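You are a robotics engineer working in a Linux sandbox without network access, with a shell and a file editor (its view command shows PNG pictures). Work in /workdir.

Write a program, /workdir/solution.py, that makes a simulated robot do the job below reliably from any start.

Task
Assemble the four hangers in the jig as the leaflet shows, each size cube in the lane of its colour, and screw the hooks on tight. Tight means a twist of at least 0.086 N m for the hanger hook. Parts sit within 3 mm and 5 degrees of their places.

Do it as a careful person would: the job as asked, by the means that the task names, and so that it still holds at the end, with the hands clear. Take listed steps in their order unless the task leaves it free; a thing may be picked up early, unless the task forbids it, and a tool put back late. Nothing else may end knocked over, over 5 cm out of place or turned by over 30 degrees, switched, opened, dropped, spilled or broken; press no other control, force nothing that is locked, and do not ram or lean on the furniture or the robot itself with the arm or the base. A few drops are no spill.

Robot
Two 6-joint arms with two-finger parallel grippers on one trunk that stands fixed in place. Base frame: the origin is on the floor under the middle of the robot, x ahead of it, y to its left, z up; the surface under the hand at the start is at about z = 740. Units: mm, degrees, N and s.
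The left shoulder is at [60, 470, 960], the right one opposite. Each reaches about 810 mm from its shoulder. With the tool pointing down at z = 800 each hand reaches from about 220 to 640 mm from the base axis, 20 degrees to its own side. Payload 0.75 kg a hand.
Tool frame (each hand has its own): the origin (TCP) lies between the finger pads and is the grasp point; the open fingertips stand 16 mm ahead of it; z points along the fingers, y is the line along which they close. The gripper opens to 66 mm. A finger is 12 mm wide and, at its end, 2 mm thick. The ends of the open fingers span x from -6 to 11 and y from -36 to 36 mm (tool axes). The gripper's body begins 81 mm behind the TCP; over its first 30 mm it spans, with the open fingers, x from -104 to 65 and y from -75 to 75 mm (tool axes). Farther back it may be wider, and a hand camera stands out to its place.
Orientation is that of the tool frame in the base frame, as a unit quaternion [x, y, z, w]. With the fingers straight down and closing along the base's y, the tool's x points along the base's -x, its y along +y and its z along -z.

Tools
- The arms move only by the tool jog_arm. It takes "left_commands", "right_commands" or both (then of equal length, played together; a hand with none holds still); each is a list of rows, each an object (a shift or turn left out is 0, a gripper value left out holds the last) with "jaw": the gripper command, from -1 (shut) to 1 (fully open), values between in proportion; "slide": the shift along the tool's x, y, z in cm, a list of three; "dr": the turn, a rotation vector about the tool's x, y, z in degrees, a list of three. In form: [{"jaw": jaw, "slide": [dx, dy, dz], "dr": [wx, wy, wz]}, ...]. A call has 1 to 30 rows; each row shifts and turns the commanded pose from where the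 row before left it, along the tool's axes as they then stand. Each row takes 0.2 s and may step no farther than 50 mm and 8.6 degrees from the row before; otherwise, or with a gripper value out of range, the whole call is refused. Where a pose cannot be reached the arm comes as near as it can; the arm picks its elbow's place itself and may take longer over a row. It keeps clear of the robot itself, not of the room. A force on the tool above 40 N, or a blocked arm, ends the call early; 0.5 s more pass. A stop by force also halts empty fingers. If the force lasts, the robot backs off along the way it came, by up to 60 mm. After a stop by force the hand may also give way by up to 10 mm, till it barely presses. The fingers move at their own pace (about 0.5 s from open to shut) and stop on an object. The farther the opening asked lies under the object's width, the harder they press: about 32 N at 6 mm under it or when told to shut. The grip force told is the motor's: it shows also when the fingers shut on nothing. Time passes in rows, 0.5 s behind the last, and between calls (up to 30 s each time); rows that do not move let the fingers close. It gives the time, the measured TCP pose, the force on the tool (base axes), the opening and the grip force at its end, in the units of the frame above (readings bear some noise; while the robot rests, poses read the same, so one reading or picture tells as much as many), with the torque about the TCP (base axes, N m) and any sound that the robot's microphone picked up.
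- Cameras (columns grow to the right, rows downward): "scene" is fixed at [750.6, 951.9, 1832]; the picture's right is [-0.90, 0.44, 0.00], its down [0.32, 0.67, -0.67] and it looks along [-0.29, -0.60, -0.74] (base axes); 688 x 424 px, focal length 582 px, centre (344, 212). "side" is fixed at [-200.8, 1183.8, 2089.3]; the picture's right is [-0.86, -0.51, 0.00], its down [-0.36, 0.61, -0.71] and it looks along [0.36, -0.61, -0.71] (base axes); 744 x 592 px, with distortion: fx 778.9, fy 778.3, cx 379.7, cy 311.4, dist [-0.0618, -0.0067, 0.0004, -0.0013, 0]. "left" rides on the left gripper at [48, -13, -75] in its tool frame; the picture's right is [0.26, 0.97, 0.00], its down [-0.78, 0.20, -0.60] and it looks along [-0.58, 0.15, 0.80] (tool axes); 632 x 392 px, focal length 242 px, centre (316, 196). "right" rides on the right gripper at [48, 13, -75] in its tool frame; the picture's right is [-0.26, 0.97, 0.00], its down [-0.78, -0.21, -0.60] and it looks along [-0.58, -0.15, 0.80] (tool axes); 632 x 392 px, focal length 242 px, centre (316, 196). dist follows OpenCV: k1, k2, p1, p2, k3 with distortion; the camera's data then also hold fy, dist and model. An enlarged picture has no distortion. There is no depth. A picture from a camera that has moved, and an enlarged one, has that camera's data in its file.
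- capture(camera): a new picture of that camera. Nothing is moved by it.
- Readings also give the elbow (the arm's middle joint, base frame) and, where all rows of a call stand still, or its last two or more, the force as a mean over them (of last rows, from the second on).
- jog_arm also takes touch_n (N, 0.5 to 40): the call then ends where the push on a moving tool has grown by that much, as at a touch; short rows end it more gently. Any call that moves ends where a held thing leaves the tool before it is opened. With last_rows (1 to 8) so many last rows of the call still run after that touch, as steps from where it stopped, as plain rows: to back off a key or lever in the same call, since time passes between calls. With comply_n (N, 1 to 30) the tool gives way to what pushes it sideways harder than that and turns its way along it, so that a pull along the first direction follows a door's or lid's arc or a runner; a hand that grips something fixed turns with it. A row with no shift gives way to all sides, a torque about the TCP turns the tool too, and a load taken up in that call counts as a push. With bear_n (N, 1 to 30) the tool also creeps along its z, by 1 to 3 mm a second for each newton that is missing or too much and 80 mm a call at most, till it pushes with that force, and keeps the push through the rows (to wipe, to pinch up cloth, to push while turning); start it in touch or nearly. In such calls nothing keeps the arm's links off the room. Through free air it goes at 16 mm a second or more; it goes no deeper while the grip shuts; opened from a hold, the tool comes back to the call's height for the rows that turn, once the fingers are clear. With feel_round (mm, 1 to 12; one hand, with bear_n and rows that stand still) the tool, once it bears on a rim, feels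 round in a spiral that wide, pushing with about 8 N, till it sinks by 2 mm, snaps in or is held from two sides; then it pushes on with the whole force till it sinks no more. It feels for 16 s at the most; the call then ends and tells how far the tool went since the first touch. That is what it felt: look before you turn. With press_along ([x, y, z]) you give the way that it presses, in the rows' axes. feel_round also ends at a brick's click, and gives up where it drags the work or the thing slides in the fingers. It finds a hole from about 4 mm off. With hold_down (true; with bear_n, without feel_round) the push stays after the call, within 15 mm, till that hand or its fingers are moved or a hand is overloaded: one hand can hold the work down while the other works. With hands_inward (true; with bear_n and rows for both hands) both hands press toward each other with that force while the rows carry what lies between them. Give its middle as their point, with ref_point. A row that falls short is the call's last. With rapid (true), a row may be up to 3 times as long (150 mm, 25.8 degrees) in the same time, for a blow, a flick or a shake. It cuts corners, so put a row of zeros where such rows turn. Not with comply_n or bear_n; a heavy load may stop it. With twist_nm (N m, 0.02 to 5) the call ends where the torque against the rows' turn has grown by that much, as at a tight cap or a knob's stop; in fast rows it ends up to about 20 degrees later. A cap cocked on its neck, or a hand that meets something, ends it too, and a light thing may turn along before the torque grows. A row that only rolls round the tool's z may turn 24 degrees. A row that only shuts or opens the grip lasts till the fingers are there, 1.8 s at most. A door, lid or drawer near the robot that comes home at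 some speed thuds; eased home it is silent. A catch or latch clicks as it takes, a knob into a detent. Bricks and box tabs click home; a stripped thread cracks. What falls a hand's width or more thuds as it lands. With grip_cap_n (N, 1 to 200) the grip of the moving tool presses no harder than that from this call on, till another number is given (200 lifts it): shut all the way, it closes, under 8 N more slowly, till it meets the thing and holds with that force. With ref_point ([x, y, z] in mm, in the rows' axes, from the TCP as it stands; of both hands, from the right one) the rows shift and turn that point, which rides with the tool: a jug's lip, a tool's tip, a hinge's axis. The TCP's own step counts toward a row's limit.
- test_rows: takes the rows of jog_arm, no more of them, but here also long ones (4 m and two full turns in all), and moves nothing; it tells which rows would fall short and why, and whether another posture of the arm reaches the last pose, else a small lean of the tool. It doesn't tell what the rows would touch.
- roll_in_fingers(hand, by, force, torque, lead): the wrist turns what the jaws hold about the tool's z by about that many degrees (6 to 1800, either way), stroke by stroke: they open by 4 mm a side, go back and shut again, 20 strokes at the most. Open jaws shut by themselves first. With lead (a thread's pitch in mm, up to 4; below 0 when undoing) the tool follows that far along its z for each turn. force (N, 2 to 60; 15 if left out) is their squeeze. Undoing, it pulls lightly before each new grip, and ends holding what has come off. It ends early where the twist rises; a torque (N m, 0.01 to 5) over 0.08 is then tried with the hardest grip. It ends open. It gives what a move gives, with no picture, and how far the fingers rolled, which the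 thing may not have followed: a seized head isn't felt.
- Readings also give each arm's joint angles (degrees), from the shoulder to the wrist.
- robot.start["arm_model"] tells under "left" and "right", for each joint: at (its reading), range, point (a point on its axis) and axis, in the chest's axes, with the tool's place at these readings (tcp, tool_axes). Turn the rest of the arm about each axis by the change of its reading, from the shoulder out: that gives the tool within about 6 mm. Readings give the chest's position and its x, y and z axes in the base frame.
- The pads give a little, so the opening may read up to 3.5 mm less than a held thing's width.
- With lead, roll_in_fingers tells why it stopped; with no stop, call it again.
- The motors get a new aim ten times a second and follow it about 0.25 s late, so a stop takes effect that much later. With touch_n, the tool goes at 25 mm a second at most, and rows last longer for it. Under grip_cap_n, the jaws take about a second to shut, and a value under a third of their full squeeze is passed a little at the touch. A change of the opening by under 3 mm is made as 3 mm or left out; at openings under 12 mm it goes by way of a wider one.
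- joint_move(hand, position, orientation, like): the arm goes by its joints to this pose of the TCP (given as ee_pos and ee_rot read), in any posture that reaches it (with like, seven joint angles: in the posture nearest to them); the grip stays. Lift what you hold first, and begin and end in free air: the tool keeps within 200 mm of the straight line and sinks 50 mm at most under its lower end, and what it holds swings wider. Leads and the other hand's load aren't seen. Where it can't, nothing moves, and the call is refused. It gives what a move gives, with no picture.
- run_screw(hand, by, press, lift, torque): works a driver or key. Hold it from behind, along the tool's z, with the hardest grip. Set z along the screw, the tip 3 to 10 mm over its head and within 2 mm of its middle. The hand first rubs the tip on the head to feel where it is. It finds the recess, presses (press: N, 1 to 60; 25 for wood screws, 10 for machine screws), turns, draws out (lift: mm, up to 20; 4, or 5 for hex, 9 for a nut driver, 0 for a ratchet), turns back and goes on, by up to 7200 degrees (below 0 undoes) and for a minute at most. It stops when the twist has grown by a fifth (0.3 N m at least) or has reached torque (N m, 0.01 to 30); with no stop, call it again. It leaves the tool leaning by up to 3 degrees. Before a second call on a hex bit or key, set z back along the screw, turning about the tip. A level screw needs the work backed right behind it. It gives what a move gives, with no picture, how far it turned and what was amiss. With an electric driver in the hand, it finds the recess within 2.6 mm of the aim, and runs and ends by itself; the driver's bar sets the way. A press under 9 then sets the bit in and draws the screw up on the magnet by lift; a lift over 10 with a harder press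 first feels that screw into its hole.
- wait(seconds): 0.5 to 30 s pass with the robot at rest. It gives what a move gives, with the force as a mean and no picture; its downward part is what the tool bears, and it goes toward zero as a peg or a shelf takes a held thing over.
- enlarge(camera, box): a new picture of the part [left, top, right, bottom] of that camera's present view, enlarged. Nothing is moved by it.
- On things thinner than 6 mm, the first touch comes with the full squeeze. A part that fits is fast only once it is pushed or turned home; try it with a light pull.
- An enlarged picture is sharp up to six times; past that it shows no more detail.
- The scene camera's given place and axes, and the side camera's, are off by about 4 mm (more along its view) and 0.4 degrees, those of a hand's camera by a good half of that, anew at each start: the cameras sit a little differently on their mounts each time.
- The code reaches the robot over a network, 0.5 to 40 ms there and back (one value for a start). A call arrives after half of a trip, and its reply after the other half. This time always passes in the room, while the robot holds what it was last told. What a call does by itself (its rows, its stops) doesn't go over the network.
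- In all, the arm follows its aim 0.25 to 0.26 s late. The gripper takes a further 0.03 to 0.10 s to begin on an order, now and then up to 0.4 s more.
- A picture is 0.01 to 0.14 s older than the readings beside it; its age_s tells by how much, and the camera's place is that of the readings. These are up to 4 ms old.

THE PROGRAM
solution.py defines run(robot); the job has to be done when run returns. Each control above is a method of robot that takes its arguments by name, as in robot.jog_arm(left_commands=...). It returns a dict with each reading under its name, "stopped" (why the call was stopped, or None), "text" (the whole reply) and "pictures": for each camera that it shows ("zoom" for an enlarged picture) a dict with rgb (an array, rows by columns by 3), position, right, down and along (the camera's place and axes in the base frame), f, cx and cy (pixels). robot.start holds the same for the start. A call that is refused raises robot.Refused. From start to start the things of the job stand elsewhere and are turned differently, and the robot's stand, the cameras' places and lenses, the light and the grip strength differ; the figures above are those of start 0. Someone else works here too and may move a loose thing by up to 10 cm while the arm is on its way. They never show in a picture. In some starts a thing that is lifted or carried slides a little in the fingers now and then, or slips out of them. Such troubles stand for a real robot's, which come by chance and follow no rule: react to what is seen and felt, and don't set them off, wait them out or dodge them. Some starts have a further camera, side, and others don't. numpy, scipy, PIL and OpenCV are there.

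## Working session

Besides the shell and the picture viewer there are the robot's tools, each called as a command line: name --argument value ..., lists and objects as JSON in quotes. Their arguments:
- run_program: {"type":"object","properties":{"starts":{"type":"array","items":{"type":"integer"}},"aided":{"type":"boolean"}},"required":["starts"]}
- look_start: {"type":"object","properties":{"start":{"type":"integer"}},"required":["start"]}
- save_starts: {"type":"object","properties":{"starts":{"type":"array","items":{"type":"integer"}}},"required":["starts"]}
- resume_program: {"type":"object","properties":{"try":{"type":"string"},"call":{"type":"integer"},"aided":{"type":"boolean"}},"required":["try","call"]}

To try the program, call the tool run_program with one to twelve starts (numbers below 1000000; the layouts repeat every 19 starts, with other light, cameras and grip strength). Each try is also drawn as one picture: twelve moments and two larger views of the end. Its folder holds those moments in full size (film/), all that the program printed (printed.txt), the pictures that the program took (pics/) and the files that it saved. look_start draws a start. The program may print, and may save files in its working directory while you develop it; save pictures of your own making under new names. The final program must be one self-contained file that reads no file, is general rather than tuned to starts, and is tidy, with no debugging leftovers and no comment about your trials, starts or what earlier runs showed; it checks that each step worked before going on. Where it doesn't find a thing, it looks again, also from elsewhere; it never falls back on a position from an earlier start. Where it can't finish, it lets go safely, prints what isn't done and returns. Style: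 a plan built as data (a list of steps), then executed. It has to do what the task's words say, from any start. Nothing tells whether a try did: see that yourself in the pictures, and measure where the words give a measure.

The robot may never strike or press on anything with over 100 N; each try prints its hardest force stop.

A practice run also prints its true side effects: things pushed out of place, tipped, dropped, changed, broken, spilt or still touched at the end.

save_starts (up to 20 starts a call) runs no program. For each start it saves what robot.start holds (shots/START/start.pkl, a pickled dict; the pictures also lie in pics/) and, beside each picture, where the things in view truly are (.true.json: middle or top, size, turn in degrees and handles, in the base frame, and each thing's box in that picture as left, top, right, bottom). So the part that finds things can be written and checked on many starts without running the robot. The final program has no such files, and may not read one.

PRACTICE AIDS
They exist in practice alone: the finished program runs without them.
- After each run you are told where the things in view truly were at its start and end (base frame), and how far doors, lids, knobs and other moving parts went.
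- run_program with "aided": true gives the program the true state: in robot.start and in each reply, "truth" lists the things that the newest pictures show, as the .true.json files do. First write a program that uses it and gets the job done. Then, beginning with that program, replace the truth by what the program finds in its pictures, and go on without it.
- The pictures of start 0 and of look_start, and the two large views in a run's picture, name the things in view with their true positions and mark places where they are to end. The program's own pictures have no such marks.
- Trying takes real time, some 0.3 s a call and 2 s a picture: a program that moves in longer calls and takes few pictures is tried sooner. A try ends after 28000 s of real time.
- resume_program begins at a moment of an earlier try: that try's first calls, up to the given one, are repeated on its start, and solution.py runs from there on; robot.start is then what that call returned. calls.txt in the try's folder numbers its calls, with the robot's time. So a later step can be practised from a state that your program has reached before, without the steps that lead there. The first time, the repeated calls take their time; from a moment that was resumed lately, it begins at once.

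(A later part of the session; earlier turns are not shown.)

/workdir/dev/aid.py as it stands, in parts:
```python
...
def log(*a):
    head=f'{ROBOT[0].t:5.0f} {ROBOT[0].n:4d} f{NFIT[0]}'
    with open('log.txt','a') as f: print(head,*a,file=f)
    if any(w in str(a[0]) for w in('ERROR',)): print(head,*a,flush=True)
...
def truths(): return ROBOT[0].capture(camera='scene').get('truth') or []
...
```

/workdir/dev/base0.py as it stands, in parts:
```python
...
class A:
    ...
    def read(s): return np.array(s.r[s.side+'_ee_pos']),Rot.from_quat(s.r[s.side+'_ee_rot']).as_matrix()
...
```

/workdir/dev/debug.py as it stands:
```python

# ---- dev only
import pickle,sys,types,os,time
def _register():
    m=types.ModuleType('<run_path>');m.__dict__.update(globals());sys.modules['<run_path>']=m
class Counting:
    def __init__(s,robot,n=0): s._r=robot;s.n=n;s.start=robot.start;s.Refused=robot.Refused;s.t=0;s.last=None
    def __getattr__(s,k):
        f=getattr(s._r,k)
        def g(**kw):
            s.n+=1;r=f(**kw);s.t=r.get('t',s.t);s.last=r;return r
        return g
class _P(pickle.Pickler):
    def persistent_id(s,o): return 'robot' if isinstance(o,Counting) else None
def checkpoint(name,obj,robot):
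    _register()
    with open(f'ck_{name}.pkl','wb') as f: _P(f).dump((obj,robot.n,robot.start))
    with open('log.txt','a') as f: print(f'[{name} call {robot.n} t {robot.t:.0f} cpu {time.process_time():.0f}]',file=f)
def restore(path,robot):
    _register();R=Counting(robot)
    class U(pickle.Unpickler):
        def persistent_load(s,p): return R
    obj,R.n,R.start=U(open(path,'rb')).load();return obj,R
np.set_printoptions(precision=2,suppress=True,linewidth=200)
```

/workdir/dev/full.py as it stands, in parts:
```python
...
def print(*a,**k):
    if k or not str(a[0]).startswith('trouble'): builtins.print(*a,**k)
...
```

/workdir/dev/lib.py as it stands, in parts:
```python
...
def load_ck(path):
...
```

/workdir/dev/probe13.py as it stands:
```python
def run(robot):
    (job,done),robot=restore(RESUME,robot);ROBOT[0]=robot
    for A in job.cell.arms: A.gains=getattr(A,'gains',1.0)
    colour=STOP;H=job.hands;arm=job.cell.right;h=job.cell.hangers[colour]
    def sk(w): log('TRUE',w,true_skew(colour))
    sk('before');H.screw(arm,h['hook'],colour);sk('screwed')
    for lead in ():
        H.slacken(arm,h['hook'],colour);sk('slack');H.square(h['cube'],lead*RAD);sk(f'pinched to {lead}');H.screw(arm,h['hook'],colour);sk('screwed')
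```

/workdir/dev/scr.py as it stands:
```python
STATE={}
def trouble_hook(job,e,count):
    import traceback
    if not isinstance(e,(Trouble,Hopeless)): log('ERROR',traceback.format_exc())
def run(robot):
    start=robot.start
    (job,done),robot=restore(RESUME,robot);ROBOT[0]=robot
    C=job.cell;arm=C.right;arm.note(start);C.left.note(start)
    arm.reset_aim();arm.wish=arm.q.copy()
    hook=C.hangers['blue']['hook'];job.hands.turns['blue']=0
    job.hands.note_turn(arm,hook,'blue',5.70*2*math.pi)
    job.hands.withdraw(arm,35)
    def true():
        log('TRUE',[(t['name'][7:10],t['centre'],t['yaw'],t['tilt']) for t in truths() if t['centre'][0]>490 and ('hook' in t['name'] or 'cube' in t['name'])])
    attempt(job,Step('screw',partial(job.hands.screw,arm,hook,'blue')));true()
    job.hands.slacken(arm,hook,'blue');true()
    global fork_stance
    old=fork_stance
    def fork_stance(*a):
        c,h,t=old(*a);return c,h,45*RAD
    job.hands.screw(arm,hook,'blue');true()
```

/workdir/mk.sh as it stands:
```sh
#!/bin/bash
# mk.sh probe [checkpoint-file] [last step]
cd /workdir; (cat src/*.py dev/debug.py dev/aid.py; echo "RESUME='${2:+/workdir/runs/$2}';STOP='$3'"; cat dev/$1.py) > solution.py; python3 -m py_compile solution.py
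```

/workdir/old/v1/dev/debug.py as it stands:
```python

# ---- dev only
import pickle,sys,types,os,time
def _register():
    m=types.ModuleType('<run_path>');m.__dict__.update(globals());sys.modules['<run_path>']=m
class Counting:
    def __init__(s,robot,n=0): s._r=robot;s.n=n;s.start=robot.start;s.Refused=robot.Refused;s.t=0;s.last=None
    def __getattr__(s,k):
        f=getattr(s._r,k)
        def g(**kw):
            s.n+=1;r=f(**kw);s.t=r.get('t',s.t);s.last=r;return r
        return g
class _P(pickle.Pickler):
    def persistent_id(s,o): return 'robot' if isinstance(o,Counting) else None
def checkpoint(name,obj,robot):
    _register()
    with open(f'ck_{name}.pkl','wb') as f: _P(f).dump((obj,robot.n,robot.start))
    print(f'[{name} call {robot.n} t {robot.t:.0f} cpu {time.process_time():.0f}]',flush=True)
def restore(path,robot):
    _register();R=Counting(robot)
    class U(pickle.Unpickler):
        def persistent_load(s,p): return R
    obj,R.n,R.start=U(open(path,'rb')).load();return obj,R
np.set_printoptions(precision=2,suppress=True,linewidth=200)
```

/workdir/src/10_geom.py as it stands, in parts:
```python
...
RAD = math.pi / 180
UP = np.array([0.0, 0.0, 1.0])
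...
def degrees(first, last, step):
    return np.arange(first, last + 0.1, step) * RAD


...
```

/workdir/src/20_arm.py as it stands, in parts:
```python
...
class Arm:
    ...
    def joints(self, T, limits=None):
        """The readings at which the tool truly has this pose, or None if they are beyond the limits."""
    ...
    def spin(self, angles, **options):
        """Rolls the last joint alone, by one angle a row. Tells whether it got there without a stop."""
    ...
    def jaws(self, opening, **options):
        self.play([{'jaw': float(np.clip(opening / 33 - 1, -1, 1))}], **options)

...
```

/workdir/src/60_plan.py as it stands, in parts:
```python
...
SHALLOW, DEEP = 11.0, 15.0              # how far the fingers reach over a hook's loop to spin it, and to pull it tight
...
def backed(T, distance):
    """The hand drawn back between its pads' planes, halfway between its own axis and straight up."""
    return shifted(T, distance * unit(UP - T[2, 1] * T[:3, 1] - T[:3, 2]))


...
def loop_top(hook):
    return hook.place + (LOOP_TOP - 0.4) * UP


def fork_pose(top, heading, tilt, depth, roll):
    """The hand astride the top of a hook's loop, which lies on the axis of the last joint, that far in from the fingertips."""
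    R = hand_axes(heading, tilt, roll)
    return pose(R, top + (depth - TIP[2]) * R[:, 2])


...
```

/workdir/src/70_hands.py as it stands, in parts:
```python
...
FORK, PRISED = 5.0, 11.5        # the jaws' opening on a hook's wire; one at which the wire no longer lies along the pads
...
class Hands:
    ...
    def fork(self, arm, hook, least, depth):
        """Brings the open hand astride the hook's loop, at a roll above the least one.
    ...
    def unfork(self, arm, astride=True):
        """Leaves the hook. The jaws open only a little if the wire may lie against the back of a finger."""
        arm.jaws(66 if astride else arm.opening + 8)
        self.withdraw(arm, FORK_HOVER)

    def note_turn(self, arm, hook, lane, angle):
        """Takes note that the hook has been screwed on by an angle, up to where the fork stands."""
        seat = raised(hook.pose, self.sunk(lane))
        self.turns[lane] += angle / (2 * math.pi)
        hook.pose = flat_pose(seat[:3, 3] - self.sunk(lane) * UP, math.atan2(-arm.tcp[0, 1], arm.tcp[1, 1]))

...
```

resume_program --try "060_start1000" --call 736 --aided true

```text
start 1000: the program ran to its end; ended at 1210 s after 90 calls; force stops 0; side effects: none; picture: runs/065_start1000/film.png
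truly, at the start (base frame, mm): hanger jig middle [415.0, 30.0, 771.0], turned -90.0 degrees; hanger bar middle [385.0, 333.0, 799.0], turned -90.0 degrees; hanger yoke middle [385.0, -273.0, 781.0], turned -90.0 degrees; red size cube middle [608.0, 376.0, 748.0], turned -35.0 degrees; hanger bar middle [440.0, 333.0, 799.0], turned -90.0 degrees; hanger yoke middle [440.0, -273.0, 781.0], turned -90.0 degrees; yellow size cube middle [234.0, 322.0, 748.0], turned 94.0 degrees; hanger bar middle [495.0, 333.0, 799.0], turned -90.0 degrees; hanger yoke middle [495.0, -273.0, 781.0], turned -90.0 degrees; green size cube middle [642.0, 305.0, 748.0], turned 90.0 degrees; hanger bar middle [550.0, 333.0, 799.0], turned -90.0 degrees; hanger yoke middle [550.0, -273.0, 781.0], turned -90.0 degrees; blue size cube middle [328.0, 378.0, 760.0], turned -112.0 degrees; hanger hook middle [305.0, -175.0, 789.0], turned 0.0 degrees; hanger hook middle [305.0, -243.0, 789.0], turned 0.0 degrees; hanger hook middle [305.0, -311.0, 789.0], turned 0.0 degrees
truly, at the end (base frame, mm): hanger jig middle [416.0, 32.0, 771.0], turned -90.0 degrees; hanger bar middle [311.0, 31.0, 813.0], turned -90.0 degrees; hanger yoke middle [380.0, 32.0, 807.0], turned -90.0 degrees; red size cube middle [311.0, 31.0, 844.0], turned -90.0 degrees; hanger bar middle [381.0, 32.0, 813.0], turned -90.0 degrees; hanger yoke middle [311.0, 31.0, 807.0], turned 90.0 degrees; yellow size cube middle [381.0, 31.0, 844.0], turned -179.0 degrees; hanger bar middle [451.0, 32.0, 813.0], turned -90.0 degrees; hanger yoke middle [521.0, 33.0, 807.0], turned -90.0 degrees; green size cube middle [450.0, 33.0, 844.0], turned 90.0 degrees; hanger bar middle [521.0, 33.0, 813.0], turned -90.0 degrees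; hanger yoke middle [451.0, 33.0, 807.0], turned -90.0 degrees; blue size cube middle [521.0, 32.0, 844.0], turned -92.0 degrees; hanger hook middle [520.0, 33.0, 889.0], turned 177.0 degrees; hanger hook middle [305.0, -243.0, 789.0], turned 0.0 degrees; hanger hook middle [305.0, -311.0, 789.0], turned 0.0 degrees
```

```bash
cd /workdir; cut -c7-170 runs/065_start1000/log.txt | sed -E 's/ +/ /g'
```

```text
 640 f0 fork 0.32 47 35 -90 11.0
 642 f19 hook seen [ 1.5 3.18 -0.62] -170 0.76 499
 647 f19 stroke True 5.85 -44 -0.0 5.0 [ 1.4 1.3 -0.8]
 651 f19 fork 0.38 47 35 -44 15.0
 653 f38 hook seen [-0.03 -0.54 -0.3 ] -169 0.77 488
 657 f38 tighten -48 -0.01 4.0 [521.07 32.05 922.48]
 658 f38 tighten -41 -0.02 4.3 [521.05 31.72 922.6 ]
 659 f38 tighten -34 0.02 4.3 [521.77 31.91 921.78]
 660 f38 tighten -27 0.01 4.3 [521.27 31.93 921.58]
 661 f38 tighten -20 0.01 4.3 [520.81 31.64 921.47]
 662 f38 tighten -13 0.03 4.3 [521.69 31.78 922.02]
 663 f38 tighten -6 0.04 4.6 [521.3 31.61 921.91]
 664 f38 tighten 1 0.07 4.6 [520.85 31.58 921.72]
 665 f38 tighten 8 0.03 5.0 [521.26 31.66 922.02]
 666 f38 tighten 15 0.09 5.3 [520.77 31.63 921.9 ]
 667 f38 tighten 21 0.11 5.6 [521.22 31.95 922.37]
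 668 f38 tighten 28 0.12 5.6 [521.71 31.83 922.06]
 669 f38 tighten 34 0.13 6.3 [521.09 31.52 922.28]
 670 f38 tighten 42 0.03 5.3 [520.82 32.46 922.28]
 671 f38 tighten 49 0.03 4.6 [520.75 33.16 922.18]
 672 f38 tighten 56 0.07 5.3 [520.82 31.96 922.15]
 673 f38 tighten 61 -0.01 5.3 [521.13 32.18 922.86]
 674 f38 tighten 68 0.04 5.6 [522.46 31.19 923.57]
 675 f38 tighten 74 0.15 6.6 [522.87 31.77 922.79]
 676 f38 tighten 80 0.31 7.9 [523.54 30.6 923.28]
 677 f38 tighten 85 0.5 8.9 [525.37 30.24 923.17]
 677 f38 turns 6.24 twist 0.5
 680 f38 TRUE [('ze ', [521.0, 32.0, 844.0], -91.0, 0), ('hoo', [520.0, 33.0, 889.0], 173.0, 0)]
 682 f38 fork 0.37 47 35 85 15.0
 684 f57 hook seen [-1.32 -0.27 0.79] -151 0.73 485
 686 f57 fork 0.37 47 35 59 15.0
 688 f76 hook seen [ 0.71 -0.1 -1.22] 0 0.74 475
 697 f76 TRUE [('ze ', [521.0, 33.0, 844.0], -91.0, 0), ('hoo', [521.0, 33.0, 889.0], -106.0, 0)]
 699 f76 fork 0.36 47 45 -34 15.0
 701 f95 hook seen [1.05 0.33 0.43] 180 0.75 455
 707 f95 tighten -27 0.02 5.6 [521.44 32.74 922.53]
 708 f95 tighten -20 0.02 5.6 [521.27 32.96 922.64]
 709 f95 tighten -12 -0.02 4.0 [521.93 32.65 922.94]
 710 f95 tighten -5 -0.04 4.0 [522.46 33.12 923.64]
 711 f95 tighten 1 0.03 4.3 [521.16 32.67 922.55]
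 712 f95 tighten 9 0.03 5.0 [521.45 32.36 922.63]
 713 f95 tighten 16 0.05 5.0 [521.54 32.36 922.72]
 714 f95 tighten 22 0.09 5.3 [521.56 32.49 922.74]
 715 f95 tighten 29 0.11 5.6 [521.46 32.57 922.75]
 716 f95 tighten 36 0.1 5.9 [521.81 32.39 923.22]
 717 f95 tighten 43 0.17 6.3 [522.01 32.29 923.32]
 718 f95 tighten 50 0.02 5.0 [522.28 32.12 923.44]
 719 f95 tighten 57 -0.03 5.9 [522.19 32.41 923.35]
 720 f95 tighten 63 -0.01 5.6 [523.33 31.58 923.16]
 721 f95 tighten 71 0.11 5.3 [523.15 30.84 922.86]
 722 f95 tighten 77 0.24 6.3 [524.13 30.51 922.94]
 723 f95 tighten 83 0.36 7.9 [524.65 30.08 922.93]
 723 f95 turns 6.31 twist 0.36
 726 f95 TRUE [('ze ', [521.0, 32.0, 844.0], -92.0, 0), ('hoo', [520.0, 33.0, 889.0], 177.0, 0)]
```

```bash
cd /workdir && python3 - <<'E'
s=open('dev/scr.py').read()
i=s.index("    def true()")
s=s[:i].replace('5.70*2','5.79*2')+'''    H=job.hands
    def yaw():
        t=[t for t in truths() if t['centre'][0]>490 and 'hook' in t['name']]
        return (t[0]['yaw']%-360,t[0]['tilt']) if t else None
    def steps(n,a,every=1):
        for k in range(n):
            arm.spin([a*RAD,0,0]);log(' s',round(arm.q[5]/RAD),round(arm.twist,2),arm.opening,'Mz',arm.moment[2],yaw())
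    stance,roll=H.fork(arm,hook,-115*RAD,DEEP);arm.jaws(FORK);H.roll(arm,25*RAD-roll)
    for k in range(14):
        steps(1,7)
        if arm.twist>.42: break
    log('back');steps(13,-7)
    log('on')
    for k in range(16):
        steps(1,7)
        if arm.twist>.42: break
    H.unfork(arm)
'''
open('dev/scr2.py','w').write(s)
E
./mk.sh scr2 061_start1000/ck_hook_blue.pkl 2
```

```text
(no output)
```

resume_program --try "060_start1000" --call 736 --aided true

```text
start 1000: the program ran to its end; ended at 1162 s after 87 calls; force stops 0; side effects: none; picture: runs/066_start1000/film.png
truly, at the start (base frame, mm): hanger jig middle [415.0, 30.0, 771.0], turned -90.0 degrees; hanger bar middle [385.0, 333.0, 799.0], turned -90.0 degrees; hanger yoke middle [385.0, -273.0, 781.0], turned -90.0 degrees; red size cube middle [608.0, 376.0, 748.0], turned -35.0 degrees; hanger bar middle [440.0, 333.0, 799.0], turned -90.0 degrees; hanger yoke middle [440.0, -273.0, 781.0], turned -90.0 degrees; yellow size cube middle [234.0, 322.0, 748.0], turned 94.0 degrees; hanger bar middle [495.0, 333.0, 799.0], turned -90.0 degrees; hanger yoke middle [495.0, -273.0, 781.0], turned -90.0 degrees; green size cube middle [642.0, 305.0, 748.0], turned 90.0 degrees; hanger bar middle [550.0, 333.0, 799.0], turned -90.0 degrees; hanger yoke middle [550.0, -273.0, 781.0], turned -90.0 degrees; blue size cube middle [328.0, 378.0, 760.0], turned -112.0 degrees; hanger hook middle [305.0, -175.0, 789.0], turned 0.0 degrees; hanger hook middle [305.0, -243.0, 789.0], turned 0.0 degrees; hanger hook middle [305.0, -311.0, 789.0], turned 0.0 degrees
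truly, at the end (base frame, mm): hanger jig middle [416.0, 32.0, 771.0], turned -90.0 degrees; hanger bar middle [311.0, 31.0, 813.0], turned -90.0 degrees; hanger yoke middle [380.0, 32.0, 807.0], turned -90.0 degrees; red size cube middle [311.0, 31.0, 844.0], turned -90.0 degrees; hanger bar middle [381.0, 32.0, 813.0], turned -90.0 degrees; hanger yoke middle [311.0, 31.0, 807.0], turned 90.0 degrees; yellow size cube middle [381.0, 31.0, 844.0], turned -179.0 degrees; hanger bar middle [450.0, 32.0, 813.0], turned -90.0 degrees; hanger yoke middle [521.0, 33.0, 807.0], turned -90.0 degrees; green size cube middle [450.0, 33.0, 844.0], turned 90.0 degrees; hanger bar middle [521.0, 33.0, 813.0], turned -90.0 degrees; hanger yoke middle [451.0, 33.0, 807.0], turned -90.0 degrees; blue size cube middle [521.0, 33.0, 844.0], turned -92.0 degrees; hanger hook middle [520.0, 33.0, 889.0], turned 174.0 degrees; hanger hook middle [305.0, -243.0, 789.0], turned 0.0 degrees; hanger hook middle [305.0, -311.0, 789.0], turned 0.0 degrees
```

```bash
cd /workdir; cut -c16-170 runs/066_start1000/log.txt | sed -E 's/ +/ /g'
```

```text
 fork 0.33 47 35 -90 15.0
 hook seen [ 1.45 3.49 -0.71] -170 0.77 499
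 s 32 0.03 5.6 Mz 0.02 (-158.0, 0)
 s 39 0.02 5.6 Mz 0.0 (-158.0, 0)
 s 47 -0.04 4.6 Mz -0.02 (-169.0, 0)
 s 53 0.03 5.0 Mz 0.02 (-169.0, 0)
 s 60 -0.01 5.6 Mz 0.0 (-174.0, 0)
 s 67 0.23 6.6 Mz 0.21 (-175.0, 0)
 s 72 0.33 7.6 Mz 0.33 (-176.0, 0)
 s 79 0.45 8.2 Mz 0.37 (-180.0, 0)
back
 s 74 0.18 6.6 Mz 0.15 (-180.0, 0)
 s 68 -0.0 5.0 Mz 0.01 (-180.0, 0)
 s 61 0.02 4.6 Mz 0.04 (-180.0, 0)
 s 54 -0.02 4.6 Mz -0.02 (-180.0, 0)
 s 47 -0.01 4.6 Mz 0.01 (-180.0, 0)
 s 40 -0.05 5.6 Mz -0.06 (-180.0, 0)
 s 33 0.02 5.9 Mz 0.02 (-172.0, 0)
 s 26 -0.01 5.9 Mz 0.0 (-158.0, 0)
 s 19 0.01 5.9 Mz 0.02 (-158.0, 0)
 s 12 -0.02 5.9 Mz 0.0 (-144.0, 0)
 s 5 -0.04 5.9 Mz -0.02 (-144.0, 0)
 s -2 -0.01 5.0 Mz -0.02 (-130.0, 0)
 s -9 0.02 5.0 Mz -0.01 (-130.0, 0)
on
 s -2 -0.01 5.0 Mz 0.01 (-130.0, 0)
 s 5 0.01 5.0 Mz 0.0 (-130.0, 0)
 s 11 0.02 5.3 Mz 0.04 (-130.0, 0)
 s 19 -0.0 5.3 Mz 0.01 (-145.0, 0)
 s 25 0.03 5.3 Mz 0.03 (-145.0, 0)
 s 32 0.01 5.3 Mz 0.0 (-157.0, 0)
 s 39 -0.02 5.3 Mz 0.0 (-157.0, 0)
 s 47 -0.02 5.9 Mz 0.0 (-168.0, 0)
 s 54 0.0 5.9 Mz 0.02 (-168.0, 0)
 s 60 0.04 5.0 Mz 0.05 (-175.0, 0)
 s 67 0.09 5.9 Mz 0.12 (-175.0, 0)
 s 74 0.18 6.3 Mz 0.17 (-179.0, 1)
 s 80 0.33 7.6 Mz 0.34 (-180.0, 0)
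 s 86 0.41 9.2 Mz 0.38 (-181.0, 0)
 s 94 0.28 8.9 Mz 0.19 (-185.0, 0)
 s 100 0.46 9.6 Mz 0.33 (-186.0, 1)
```

```bash
cd /workdir && python3 - <<'E'
s=open('dev/scr2.py').read()
i=s.index("    stance,roll=H.fork")
s=s[:i]+'''    stance,roll=H.fork(arm,hook,-115*RAD,DEEP);arm.jaws(FORK);q=arm.q[5];H.roll(arm,20*RAD-roll);H.note_turn(arm,hook,'blue',(arm.q[5]-q)*arm.sense);H.unfork(arm)
    log('yaw',yaw())
    global fork_stance
    def fork_stance(arm,top,depth,room):
        for heading in degrees(5,25,5):
            for tilt in degrees(30,60,5):
                if all(arm.joints(X) is not None for r in degrees(-50,60,22) for T in [fork_pose(top,heading,tilt,depth,r)] for X in (T,backed(T,36))): return 0,heading,tilt
    stance,roll=H.fork(arm,hook,-90*RAD,DEEP);arm.jaws(FORK)
    for k in range(24):
        steps(1,4)
        if arm.twist>.2: break
    log('back');steps(4,-5);steps(10,-3)
    log('on')
    for k in range(24):
        steps(1,4)
        if arm.twist>.36: break
    log('back');steps(5,-5);steps(10,-3)
    H.unfork(arm)
'''
open('dev/scr3.py','w').write(s)
E
./mk.sh scr3 061_start1000/ck_hook_blue.pkl 2; cat > /tmp/t10.py <<'E'
exec(open('/workdir/dev/lib.py').read())
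job=load_ck('061_start1000/ck_hook_blue.pkl');C=job.cell;hook=C.hangers['blue']['hook'];top=loop_top(hook)-4.5*UP
for arm in C.arms:
  for heading in degrees(-40,90,10):
    print(arm.side,round(heading/RAD),[round(t/RAD) for t in degrees(20,65,5) if all(arm.joints(X) is not None for r in degrees(-50,60,22) for T in [fork_pose(top,heading,t,15,r)] for X in (T,backed(T,36)))])
E
python3 /tmp/t10.py
```

```text
left -40 [20, 25, 30, 35, 40, 45, 50]
left -30 [20, 25, 30, 35, 40, 45, 50, 55, 60]
left -20 [20, 25, 30, 35, 40, 45, 50, 55, 60, 65]
left -10 [25, 30, 35, 40, 45, 50, 55, 60, 65]
left 0 [25, 30, 35, 40, 45, 50, 55, 60, 65]
left 10 [35, 40, 45, 50, 55, 60, 65]
left 20 [50, 55, 60, 65]
left 30 []
left 40 []
left 50 []
left 60 []
left 70 []
left 80 []
left 90 []
right -40 []
right -30 []
right -20 []
right -10 []
right 0 [50, 55, 60, 65]
right 10 [40, 45, 50, 55, 60, 65]
right 20 [35, 40, 45, 50, 55, 60, 65]
right 30 [30, 35, 40, 45, 50, 55, 60, 65]
right 40 [30, 35, 40, 45, 50, 55]
right 50 [30, 35, 40, 45, 50, 55]
right 60 [30, 35, 40, 45, 50, 55, 60, 65]
right 70 [35, 40, 45, 50, 55, 60, 65]
right 80 [35, 40, 45, 50, 55, 60, 65]
right 90 [45, 50, 55, 60, 65]
```

```bash
cd /workdir; ls; cat mk.sh; cat dev/scr3.py; ls runs | tail -8
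```

```text
__pycache__
dev
dump.py
ev.sh
final.py
mk.sh
mont.py
old
p.sh
pics
runs
shots
solution.py
src
start0
sum.sh
#!/bin/bash
# mk.sh probe [checkpoint-file] [last step]
cd /workdir; (cat src/*.py dev/debug.py dev/aid.py; echo "RESUME='${2:+/workdir/runs/$2}';STOP='$3'"; cat dev/$1.py) > solution.py; python3 -m py_compile solution.py
STATE={}
def trouble_hook(job,e,count):
    import traceback
    if not isinstance(e,(Trouble,Hopeless)): log('ERROR',traceback.format_exc())
def run(robot):
    start=robot.start
    (job,done),robot=restore(RESUME,robot);ROBOT[0]=robot
    C=job.cell;arm=C.right;arm.note(start);C.left.note(start)
    arm.reset_aim();arm.wish=arm.q.copy()
    hook=C.hangers['blue']['hook'];job.hands.turns['blue']=0
    job.hands.note_turn(arm,hook,'blue',5.79*2*math.pi)
    job.hands.withdraw(arm,35)
    H=job.hands
    def yaw():
        t=[t for t in truths() if t['centre'][0]>490 and 'hook' in t['name']]
        return (t[0]['yaw']%-360,t[0]['tilt']) if t else None
    def steps(n,a,every=1):
        for k in range(n):
            arm.spin([a*RAD,0,0]);log(' s',round(arm.q[5]/RAD),round(arm.twist,2),arm.opening,'Mz',arm.moment[2],yaw())
    stance,roll=H.fork(arm,hook,-115*RAD,DEEP);arm.jaws(FORK);q=arm.q[5];H.roll(arm,20*RAD-roll);H.note_turn(arm,hook,'blue',(arm.q[5]-q)*arm.sense);H.unfork(arm)
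    log('yaw',yaw())
    global fork_stance
    def fork_stance(arm,top,depth,room):
        for heading in degrees(5,25,5):
            for tilt in degrees(30,60,5):
                if all(arm.joints(X) is not None for r in degrees(-50,60,22) for T in [fork_pose(top,heading,tilt,depth,r)] for X in (T,backed(T,36))): return 0,heading,tilt
    stance,roll=H.fork(arm,hook,-90*RAD,DEEP);arm.jaws(FORK)
    for k in range(24):
        steps(1,4)
        if arm.twist>.2: break
    log('back');steps(4,-5);steps(10,-3)
    log('on')
    for k in range(24):
        steps(1,4)
        if arm.twist>.36: break
    log('back');steps(5,-5);steps(10,-3)
    H.unfork(arm)
060_start1008
060_start1009
061_start1000
062_start1000
063_start1000
064_start1000
065_start1000
066_start1000
```

```bash
cd /workdir; grep -n "def \|^[A-Z_]* *=" src/70_hands.py | head -120; wc src/*.py
```

```text
7:NEARLY_DOWN = 5.75              # the turns after which a hook is done up in small steps
13:    def __init__(self, cell, eyes):
17:    def come_to(self, arm, T, opening, hover):
22:    def withdraw(self, arm, distance, way=backed):
27:    def let_go(self, arm):
35:    def give_up(self, arm):
45:    def approach(self, leg, part):
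73:    def take(self, leg, part):
95:    def check(self, arm):
104:    def miss(self, arm, goal):
109:    def lower(self, arm, goal, height):
114:    def touch(self, arm, goal, spot, depth):
126:    def thread(self, arm, goal):
135:        def fitting(offsets):
138:        def touch(spot, depth):
155:    def sink(self, arm, goal, floor=-7):
168:    def seated(self, arm, goal):
178:    def wiggle(self, arm, goal, top, depth, size):
185:    def work_in(self, arm, goal):
202:    def slot_in(self, arm, goal):
207:        def end_heights():
226:    def mount(self, arm, goal, hanger):
238:    def stud_on(self, arm, goal, hanger):
248:    def lift_clear(self, arm, goal):
253:    def set_down(self, arm, goal):
266:    def hold_out(self, arm, goal):
272:    def put_back(self, arm):
292:    def put_down(self, arm):
299:    def swing_jig(self, arm, pivot, angle):
305:        def cost(G):
325:    def roll(self, arm, angle, **options):
330:    def sunk(self, lane):
333:    def fork(self, arm, hook, least, depth):
342:        def roll_at_wire():
358:    def unfork(self, arm, astride=True):
363:    def note_turn(self, arm, hook, lane, angle):
369:    def spin_down(self, arm, hook, lane, stance, roll):
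391:    def pull_tight(self, arm, hook, lane, stance, roll):
407:    def screw(self, arm, hook, lane):
426:    def slacken(self, arm, hook, lane):
436:    def square(self, cube, angle):
   152    533   3807 src/10_geom.py
   196   1287   9039 src/15_shapes.py
   228   1396  11682 src/20_arm.py
   244   1593  12483 src/30_sight.py
   183   1387  10370 src/35_find.py
   126    970   8119 src/36_strays.py
    54    272   2222 src/40_calib.py
   174   1078   8926 src/50_cell.py
   300   2600  17177 src/60_plan.py
   426   3105  25351 src/65_eyes.py
   448   2709  22316 src/70_hands.py
   216   1166  10301 src/80_job.py
  2747  18096 141793 total
```

resume_program --try "060_start1000" --call 736 --aided true

```text
start 1000: the program ran to its end; ended at 1219 s after 169 calls; force stops 0; side effects: none; picture: runs/067_start1000/film.png
truly, at the start (base frame, mm): hanger jig middle [415.0, 30.0, 771.0], turned -90.0 degrees; hanger bar middle [385.0, 333.0, 799.0], turned -90.0 degrees; hanger yoke middle [385.0, -273.0, 781.0], turned -90.0 degrees; red size cube middle [608.0, 376.0, 748.0], turned -35.0 degrees; hanger bar middle [440.0, 333.0, 799.0], turned -90.0 degrees; hanger yoke middle [440.0, -273.0, 781.0], turned -90.0 degrees; yellow size cube middle [234.0, 322.0, 748.0], turned 94.0 degrees; hanger bar middle [495.0, 333.0, 799.0], turned -90.0 degrees; hanger yoke middle [495.0, -273.0, 781.0], turned -90.0 degrees; green size cube middle [642.0, 305.0, 748.0], turned 90.0 degrees; hanger bar middle [550.0, 333.0, 799.0], turned -90.0 degrees; hanger yoke middle [550.0, -273.0, 781.0], turned -90.0 degrees; blue size cube middle [328.0, 378.0, 760.0], turned -112.0 degrees; hanger hook middle [305.0, -175.0, 789.0], turned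 0.0 degrees; hanger hook middle [305.0, -243.0, 789.0], turned 0.0 degrees; hanger hook middle [305.0, -311.0, 789.0], turned 0.0 degrees
truly, at the end (base frame, mm): hanger jig middle [416.0, 32.0, 771.0], turned -90.0 degrees; hanger bar middle [311.0, 31.0, 813.0], turned -90.0 degrees; hanger yoke middle [380.0, 32.0, 807.0], turned -90.0 degrees; red size cube middle [311.0, 31.0, 844.0], turned -90.0 degrees; hanger bar middle [381.0, 32.0, 813.0], turned -90.0 degrees; hanger yoke middle [311.0, 31.0, 807.0], turned 90.0 degrees; yellow size cube middle [381.0, 31.0, 844.0], turned -179.0 degrees; hanger bar middle [450.0, 33.0, 813.0], turned -90.0 degrees; hanger yoke middle [520.0, 33.0, 807.0], turned -90.0 degrees; green size cube middle [450.0, 33.0, 844.0], turned 90.0 degrees; hanger bar middle [521.0, 34.0, 813.0], turned -89.0 degrees; hanger yoke middle [451.0, 33.0, 807.0], turned -90.0 degrees; blue size cube middle [521.0, 33.0, 844.0], turned -92.0 degrees; hanger hook middle [521.0, 34.0, 889.0], turned 175.0 degrees; hanger hook middle [305.0, -243.0, 789.0], turned 0.0 degrees; hanger hook middle [305.0, -311.0, 789.0], turned 0.0 degrees
```

```bash
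cd /workdir; cut -c16-170 runs/067_start1000/log.txt | head -130; sed -n 1,12p src/70_hands.py; sed -n 320,448p src/70_hands.py; grep -n -A22 "def fork_pose" src/60_plan.py; grep -n -A22 "def fork_stance" src/60_plan.py
```

```text
  fork 0.33 47 35 -90 15.0
   hook seen [ 1.45  3.49 -0.71] -170 0.77 499
yaw (-148.0, 0)
   fork 0 5 45 -34 15.0
   hook seen [ 0.89 -1.74 -0.4 ] -179 0.72 450
 s 31 -0.0 5.0 Mz -0.03 (-148.0, 0)
 s 35 0.03 5.0 Mz -0.01 (-148.0, 0)
 s 38 0.02 5.0 Mz 0.03 (-148.0, 0)
 s 42 0.0 5.0 Mz 0.03 (-148.0, 0)
 s 47 -0.04 4.0 Mz 0.02 (-154.0, 0)
 s 50 0.02 4.6 Mz 0.02 (-155.0, 0)
 s 54 0.07 5.6 Mz 0.16 (-155.0, 0)
 s 58 0.16 6.3 Mz 0.13 (-155.0, 0)
 s 63 -0.01 5.3 Mz -0.01 (-168.0, 0)
 s 66 0.01 5.3 Mz 0.03 (-171.0, 0)
 s 71 -0.01 5.0 Mz -0.07 (-174.0, 0)
 s 74 0.04 5.3 Mz 0.03 (-174.0, 0)
 s 78 0.04 5.3 Mz 0.04 (-180.0, 0)
 s 82 0.01 5.3 Mz 0.02 (-180.0, 0)
 s 87 0.01 5.3 Mz -0.04 (-183.0, 0)
 s 90 -0.02 5.9 Mz -0.06 (-186.0, 0)
 s 94 0.01 5.9 Mz 0.04 (-186.0, 0)
 s 98 0.02 6.3 Mz 0.03 (-188.0, 0)
 s 102 0.39 5.6 Mz 0.51 (-189.0, 0)
back
 s 98 0.0 5.9 Mz 0.02 (-189.0, 0)
 s 93 0.01 5.9 Mz -0.06 (-189.0, 0)
 s 88 0.0 5.9 Mz -0.04 (-189.0, 0)
 s 83 -0.03 5.9 Mz 0.02 (-189.0, 0)
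 s 80 -0.01 5.9 Mz 0.06 (-189.0, 0)
 s 77 0.02 5.9 Mz 0.01 (-189.0, 0)
 s 74 0.01 5.9 Mz -0.01 (-189.0, 0)
 s 71 -0.01 5.3 Mz 0.0 (-189.0, 0)
 s 68 -0.02 5.6 Mz -0.07 (-189.0, 0)
 s 65 -0.08 5.9 Mz -0.11 (-189.0, 0)
 s 62 -0.09 6.3 Mz -0.13 (-189.0, 0)
 s 59 -0.01 5.0 Mz -0.01 (-183.0, 1)
 s 56 -0.06 5.6 Mz -0.03 (-183.0, 1)
 s 53 -0.08 5.9 Mz -0.08 (-183.0, 1)
on
 s 57 -0.07 5.3 Mz -0.13 (-183.0, 1)
 s 61 -0.0 5.0 Mz 0.03 (-183.0, 0)
 s 65 -0.05 5.0 Mz -0.01 (-183.0, 0)
 s 69 0.01 4.6 Mz 0.07 (-183.0, 0)
 s 73 -0.02 4.6 Mz -0.01 (-183.0, 0)
 s 77 -0.0 4.6 Mz 0.01 (-183.0, 0)
 s 81 -0.02 4.6 Mz 0.04 (-183.0, 0)
 s 85 0.04 4.6 Mz 0.06 (-183.0, 0)
 s 88 0.07 5.0 Mz 0.06 (-183.0, 0)
 s 93 0.07 5.6 Mz 0.13 (-183.0, 0)
 s 96 0.08 6.3 Mz 0.14 (-183.0, 0)
 s 100 0.11 6.3 Mz 0.17 (-183.0, 1)
 s 104 0.11 6.9 Mz 0.16 (-183.0, 1)
 s 108 0.12 7.3 Mz 0.17 (-184.0, 1)
 s 112 0.14 7.6 Mz 0.23 (-184.0, 1)
 s 115 0.19 7.9 Mz 0.24 (-184.0, 1)
 s 119 0.23 8.2 Mz 0.32 (-185.0, 1)
 s 123 0.21 8.2 Mz 0.25 (-185.0, 2)
 s 128 0.12 8.9 Mz 0.13 (-186.0, 2)
 s 132 0.07 7.6 Mz 0.09 (-186.0, 2)
 s 136 0.08 7.6 Mz 0.13 (-186.0, 3)
 s 140 0.04 5.9 Mz -0.06 (-185.0, 2)
 s 144 0.04 5.9 Mz 0.07 (-185.0, 2)
 s 148 0.0 5.9 Mz 0.05 (-185.0, 1)
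back
 s 144 -0.02 5.9 Mz -0.04 (-185.0, 1)
 s 139 0.01 5.9 Mz -0.03 (-185.0, 1)
 s 134 0.03 5.9 Mz -0.03 (-185.0, 0)
 s 129 -0.03 5.9 Mz -0.05 (-185.0, 0)
 s 124 0.04 5.9 Mz 0.05 (-185.0, 0)
 s 120 -0.02 5.9 Mz 0.02 (-185.0, 0)
 s 117 -0.02 5.9 Mz -0.06 (-185.0, 0)
 s 115 0.01 5.9 Mz 0.0 (-185.0, 0)
 s 112 -0.05 5.9 Mz 0.03 (-185.0, 0)
 s 109 -0.01 5.9 Mz -0.02 (-185.0, 0)
 s 105 0.01 5.9 Mz 0.04 (-185.0, 0)
 s 102 0.04 5.9 Mz 0.06 (-185.0, 0)
 s 99 -0.02 5.9 Mz -0.05 (-185.0, 0)
 s 96 -0.01 5.9 Mz 0.04 (-185.0, 0)
 s 94 -0.02 6.3 Mz 0.04 (-185.0, 0)


# ---------------------------------------------------------------- handling

FORK, PRISED = 5.0, 11.5        # the jaws' opening on a hook's wire; one at which the wire no longer lies along the pads
BEARING, TIGHT = 0.12, 0.27     # the twist of a hook that bears; that to which it is done up, with room for friction in the reading
NEARLY_DOWN = 5.75              # the turns after which a hook is done up in small steps


class Hands:
    """Takes, sets down and screws on parts."""

        finally:
            arm.glide(arm.tcp)
            arm.jaws(46)
            self.withdraw(arm, 50)

    def roll(self, arm, angle, **options):
        """Rolls the last joint alone. Tells whether it got there unhindered."""
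        count = math.ceil(abs(angle) / (20 * RAD))
        return arm.spin([angle / count] * count, **options)

    def sunk(self, lane):
        return min(self.turns[lane] * PITCH, THREAD)

    def fork(self, arm, hook, least, depth):
        """Brings the open hand astride the hook's loop, at a roll above the least one.

        Gives the stance and the roll; None if no hook is there."""
        cost, heading, tilt = fork_stance(arm, loop_top(hook), depth, self.cell.scenery(hook))
        if cost == math.inf:
            raise Trouble('there is no room to turn the hook')
        stance = heading, tilt, depth

        def roll_at_wire():
            wire = hand_axes(heading, tilt).T @ hook.pose[:3, 0]
            return least + (math.atan2(wire[1], wire[0]) - least) % math.pi

        for _ in range(3):
            roll = roll_at_wire()
            self.come_to(arm, fork_pose(loop_top(hook), *stance, roll), 40, FORK_HOVER)
            log('   fork', round(cost, 2), round(heading / RAD), round(tilt / RAD), round(roll / RAD), depth)
            if not self.eyes.measure_hook(arm, hook):
                return None
            turn = wrap(roll_at_wire() - roll, math.pi)
            if abs(turn) < 12 * RAD:
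                arm.poise(fork_pose(loop_top(hook), *stance, roll + turn))
                return stance, roll + turn
        raise Trouble('the hook is not to be made out')

    def unfork(self, arm, astride=True):
        """Leaves the hook. The jaws open only a little if the wire may lie against the back of a finger."""
        arm.jaws(66 if astride else arm.opening + 8)
        self.withdraw(arm, FORK_HOVER)

    def note_turn(self, arm, hook, lane, angle):
        """Takes note that the hook has been screwed on by an angle, up to where the fork stands."""
        seat = raised(hook.pose, self.sunk(lane))
        self.turns[lane] += angle / (2 * math.pi)
        hook.pose = flat_pose(seat[:3, 3] - self.sunk(lane) * UP, math.atan2(-arm.tcp[0, 1], arm.tcp[1, 1]))

    def spin_down(self, arm, hook, lane, stance, roll):
        """Turns the hook on briskly, half a turn at a stroke, till it is nearly down or hard to turn."""
        for _ in range(16):
            arm.jaws(FORK)
            if arm.opening > PRISED:
                log('   CROSSWISE', arm.opening)
                return
            start = arm.q[5]
            free = self.roll(arm, min(math.pi / 2 - roll, (NEARLY_DOWN + 0.1 - self.turns[lane]) * 2 * math.pi), twist_nm=BEARING)
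            roll += (arm.q[5] - start) * arm.sense
            self.note_turn(arm, hook, lane, (arm.q[5] - start) * arm.sense)
            if not free or arm.twist > BEARING or self.turns[lane] > NEARLY_DOWN:
                log('   stroke', free, round(self.turns[lane], 2), round(arm.q[5] / RAD), round(arm.twist, 2), arm.opening, arm.force)
                return
            arm.jaws(66)
            T = fork_pose(loop_top(hook), *stance, roll)
            if math.dist(apply(arm.tcp, TIP), apply(T, TIP)) > 2.7:
                arm.poise(T)
            log('     at', apply(arm.tcp, TIP) - apply(T, TIP))
            self.roll(arm, -math.pi)
            roll -= math.pi

    def pull_tight(self, arm, hook, lane, stance, roll):
        """Turns the hook on in small steps, as far as the hand rolls or till the wire escapes. Tells whether it got tight.

        A tilted fork binds on the wire, which adds to the twist that is read."""
        arm.jaws(FORK)
        start, step, peak, tight = arm.q[5], 7 * RAD, 0.0, TIGHT + 0.12 * stance[1] ** 2
        for _ in range(int((139 * RAD - roll) / step)):
            if arm.opening > PRISED or peak > tight or peak > 0.2 and arm.twist < 0.04:
                break
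            arm.spin([step, 0, 0])
            peak = max(peak, arm.twist)
            log('     tighten', round(arm.q[5] / RAD), round(arm.twist, 2), arm.opening, arm.tcp[:3, 3])
        self.note_turn(arm, hook, lane, (arm.q[5] - start) * arm.sense)
        log('   turns', round(self.turns[lane], 2), 'twist', round(peak, 2))
        return peak > tight and arm.opening < PRISED + 1

    def screw(self, arm, hook, lane):
        """Spins the hook down and pulls it tight, with the fingers as a fork on its loop. Tells whether the hook was seen."""
        brisk = tight = False
        for _ in range(20):
            brisk = not brisk and self.turns[lane] < NEARLY_DOWN
            if not (forked := self.fork(arm, hook, -115 * RAD, SHALLOW if brisk else DEEP)):
                return False
            try:
                tight = (self.spin_down if brisk else self.pull_tight)(arm, hook, lane, *forked)
            finally:
                self.unfork(arm, tight)
            if tight and self.sunk(lane) < 0.85 * THREAD:
                raise Trouble('the hook sticks before it is down')
            if tight:
                return True
            if self.turns[lane] > 2 * NEARLY_DOWN:
                break
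        raise Trouble('the hook does not get tight')

    def slacken(self, arm, hook, lane):
        """Undoes the hook by a quarter of a turn, which frees the cube under it."""
        if self.fork(arm, hook, -45 * RAD, DEEP):
            try:
                arm.jaws(FORK)
                arm.spin([-10 * RAD] * 9)
                self.note_turn(arm, hook, lane, -90 * RAD)
            finally:
                self.unfork(arm)

    def square(self, cube, angle):
        """Turns a cube on its stud to that angle from its ideal pose, by a pinch from the side."""
        arm, T = side_pinch(self.cell.arms, cube.pose @ pose(rot_z(angle)), self.cell.scenery(cube))
        self.come_to(arm, T @ pose(p=-60 * UP), 27, 0)
        seen = Thing('cube', cube.pose, cube.colour)
        self.eyes.measure(arm, seen, (1.5, 1.5, 0.7, 0.3, 0.3, 6), cube)
        T = shifted(T, seen.place - cube.place)
        arm.glide(T @ pose(p=-16 * UP), learn=0.5, rest=1)
        arm.settle(T, 0.8, TIP)
        arm.jaws(0)
        log('   pinch', arm.side, T[:3, 2], arm.opening)
        arm.jaws(27)
        arm.glide(T @ pose(p=-60 * UP), rest=1)
254:def fork_pose(top, heading, tilt, depth, roll):
255-    """The hand astride the top of a hook's loop, which lies on the axis of the last joint, that far in from the fingertips."""
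256-    R = hand_axes(heading, tilt, roll)
257-    return pose(R, top + (depth - TIP[2]) * R[:, 2])
258-
259-
260-def fork_stance(arm, top, depth=SHALLOW, room=None):
261-    """Cost, heading and tilt of the best stance from which the hand can roll a hook to and fro."""
262-    best = (math.inf, 0, 0)
263-    for tilt, turn in product(degrees(0, 45, 5), degrees(-45, 45, 15)):
264-        heading = arm.bearing(top) + turn
265-        poses = [fork_pose(top, heading, tilt, depth, roll) for roll in degrees(-140, 140, 28)]
266-        cost = max(reach_cost(arm, T, backed(T, FORK_HOVER)) for T in (poses[0], poses[-1])) + 0.5 * tilt ** 2
267-        if cost >= best[0] or abs(arm.joints(poses[0])[5] - arm.joints(poses[-1])[5]) < math.pi:
268-            continue        # the last joint would have to go past its end
269-        if room:
270-            free = min(room.clearance(arm.points(T, 66), 20) for T in poses)
271-            cost += math.inf if free < 5 else 2 * (1 - free / 20) ** 2
272-        best = min(best, (cost, heading, tilt))
273-    return best
274-
275-
276-def side_pinch(arms, cube, room):
260:def fork_stance(arm, top, depth=SHALLOW, room=None):
261-    """Cost, heading and tilt of the best stance from which the hand can roll a hook to and fro."""
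262-    best = (math.inf, 0, 0)
263-    for tilt, turn in product(degrees(0, 45, 5), degrees(-45, 45, 15)):
264-        heading = arm.bearing(top) + turn
265-        poses = [fork_pose(top, heading, tilt, depth, roll) for roll in degrees(-140, 140, 28)]
266-        cost = max(reach_cost(arm, T, backed(T, FORK_HOVER)) for T in (poses[0], poses[-1])) + 0.5 * tilt ** 2
267-        if cost >= best[0] or abs(arm.joints(poses[0])[5] - arm.joints(poses[-1])[5]) < math.pi:
268-            continue        # the last joint would have to go past its end
269-        if room:
270-            free = min(room.clearance(arm.points(T, 66), 20) for T in poses)
271-            cost += math.inf if free < 5 else 2 * (1 - free / 20) ** 2
272-        best = min(best, (cost, heading, tilt))
273-    return best
274-
275-
276-def side_pinch(arms, cube, room):
277-    """The arm and the tool pose, from the side, that pinch a cube at this pose under its hook most easily."""
278-    def cost(arm, T):
279-        way = [T @ pose(p=-back * UP) for back in (0, 20, 40, 60)]
280-        return reach_cost(arm, *way) + max(squeeze_cost(room, X, 27, 0) for X in way)
281-
282-    poses = [cube @ A @ astride((0, 0, 1), hand_axes(0, side * tilt), 3.5)
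```

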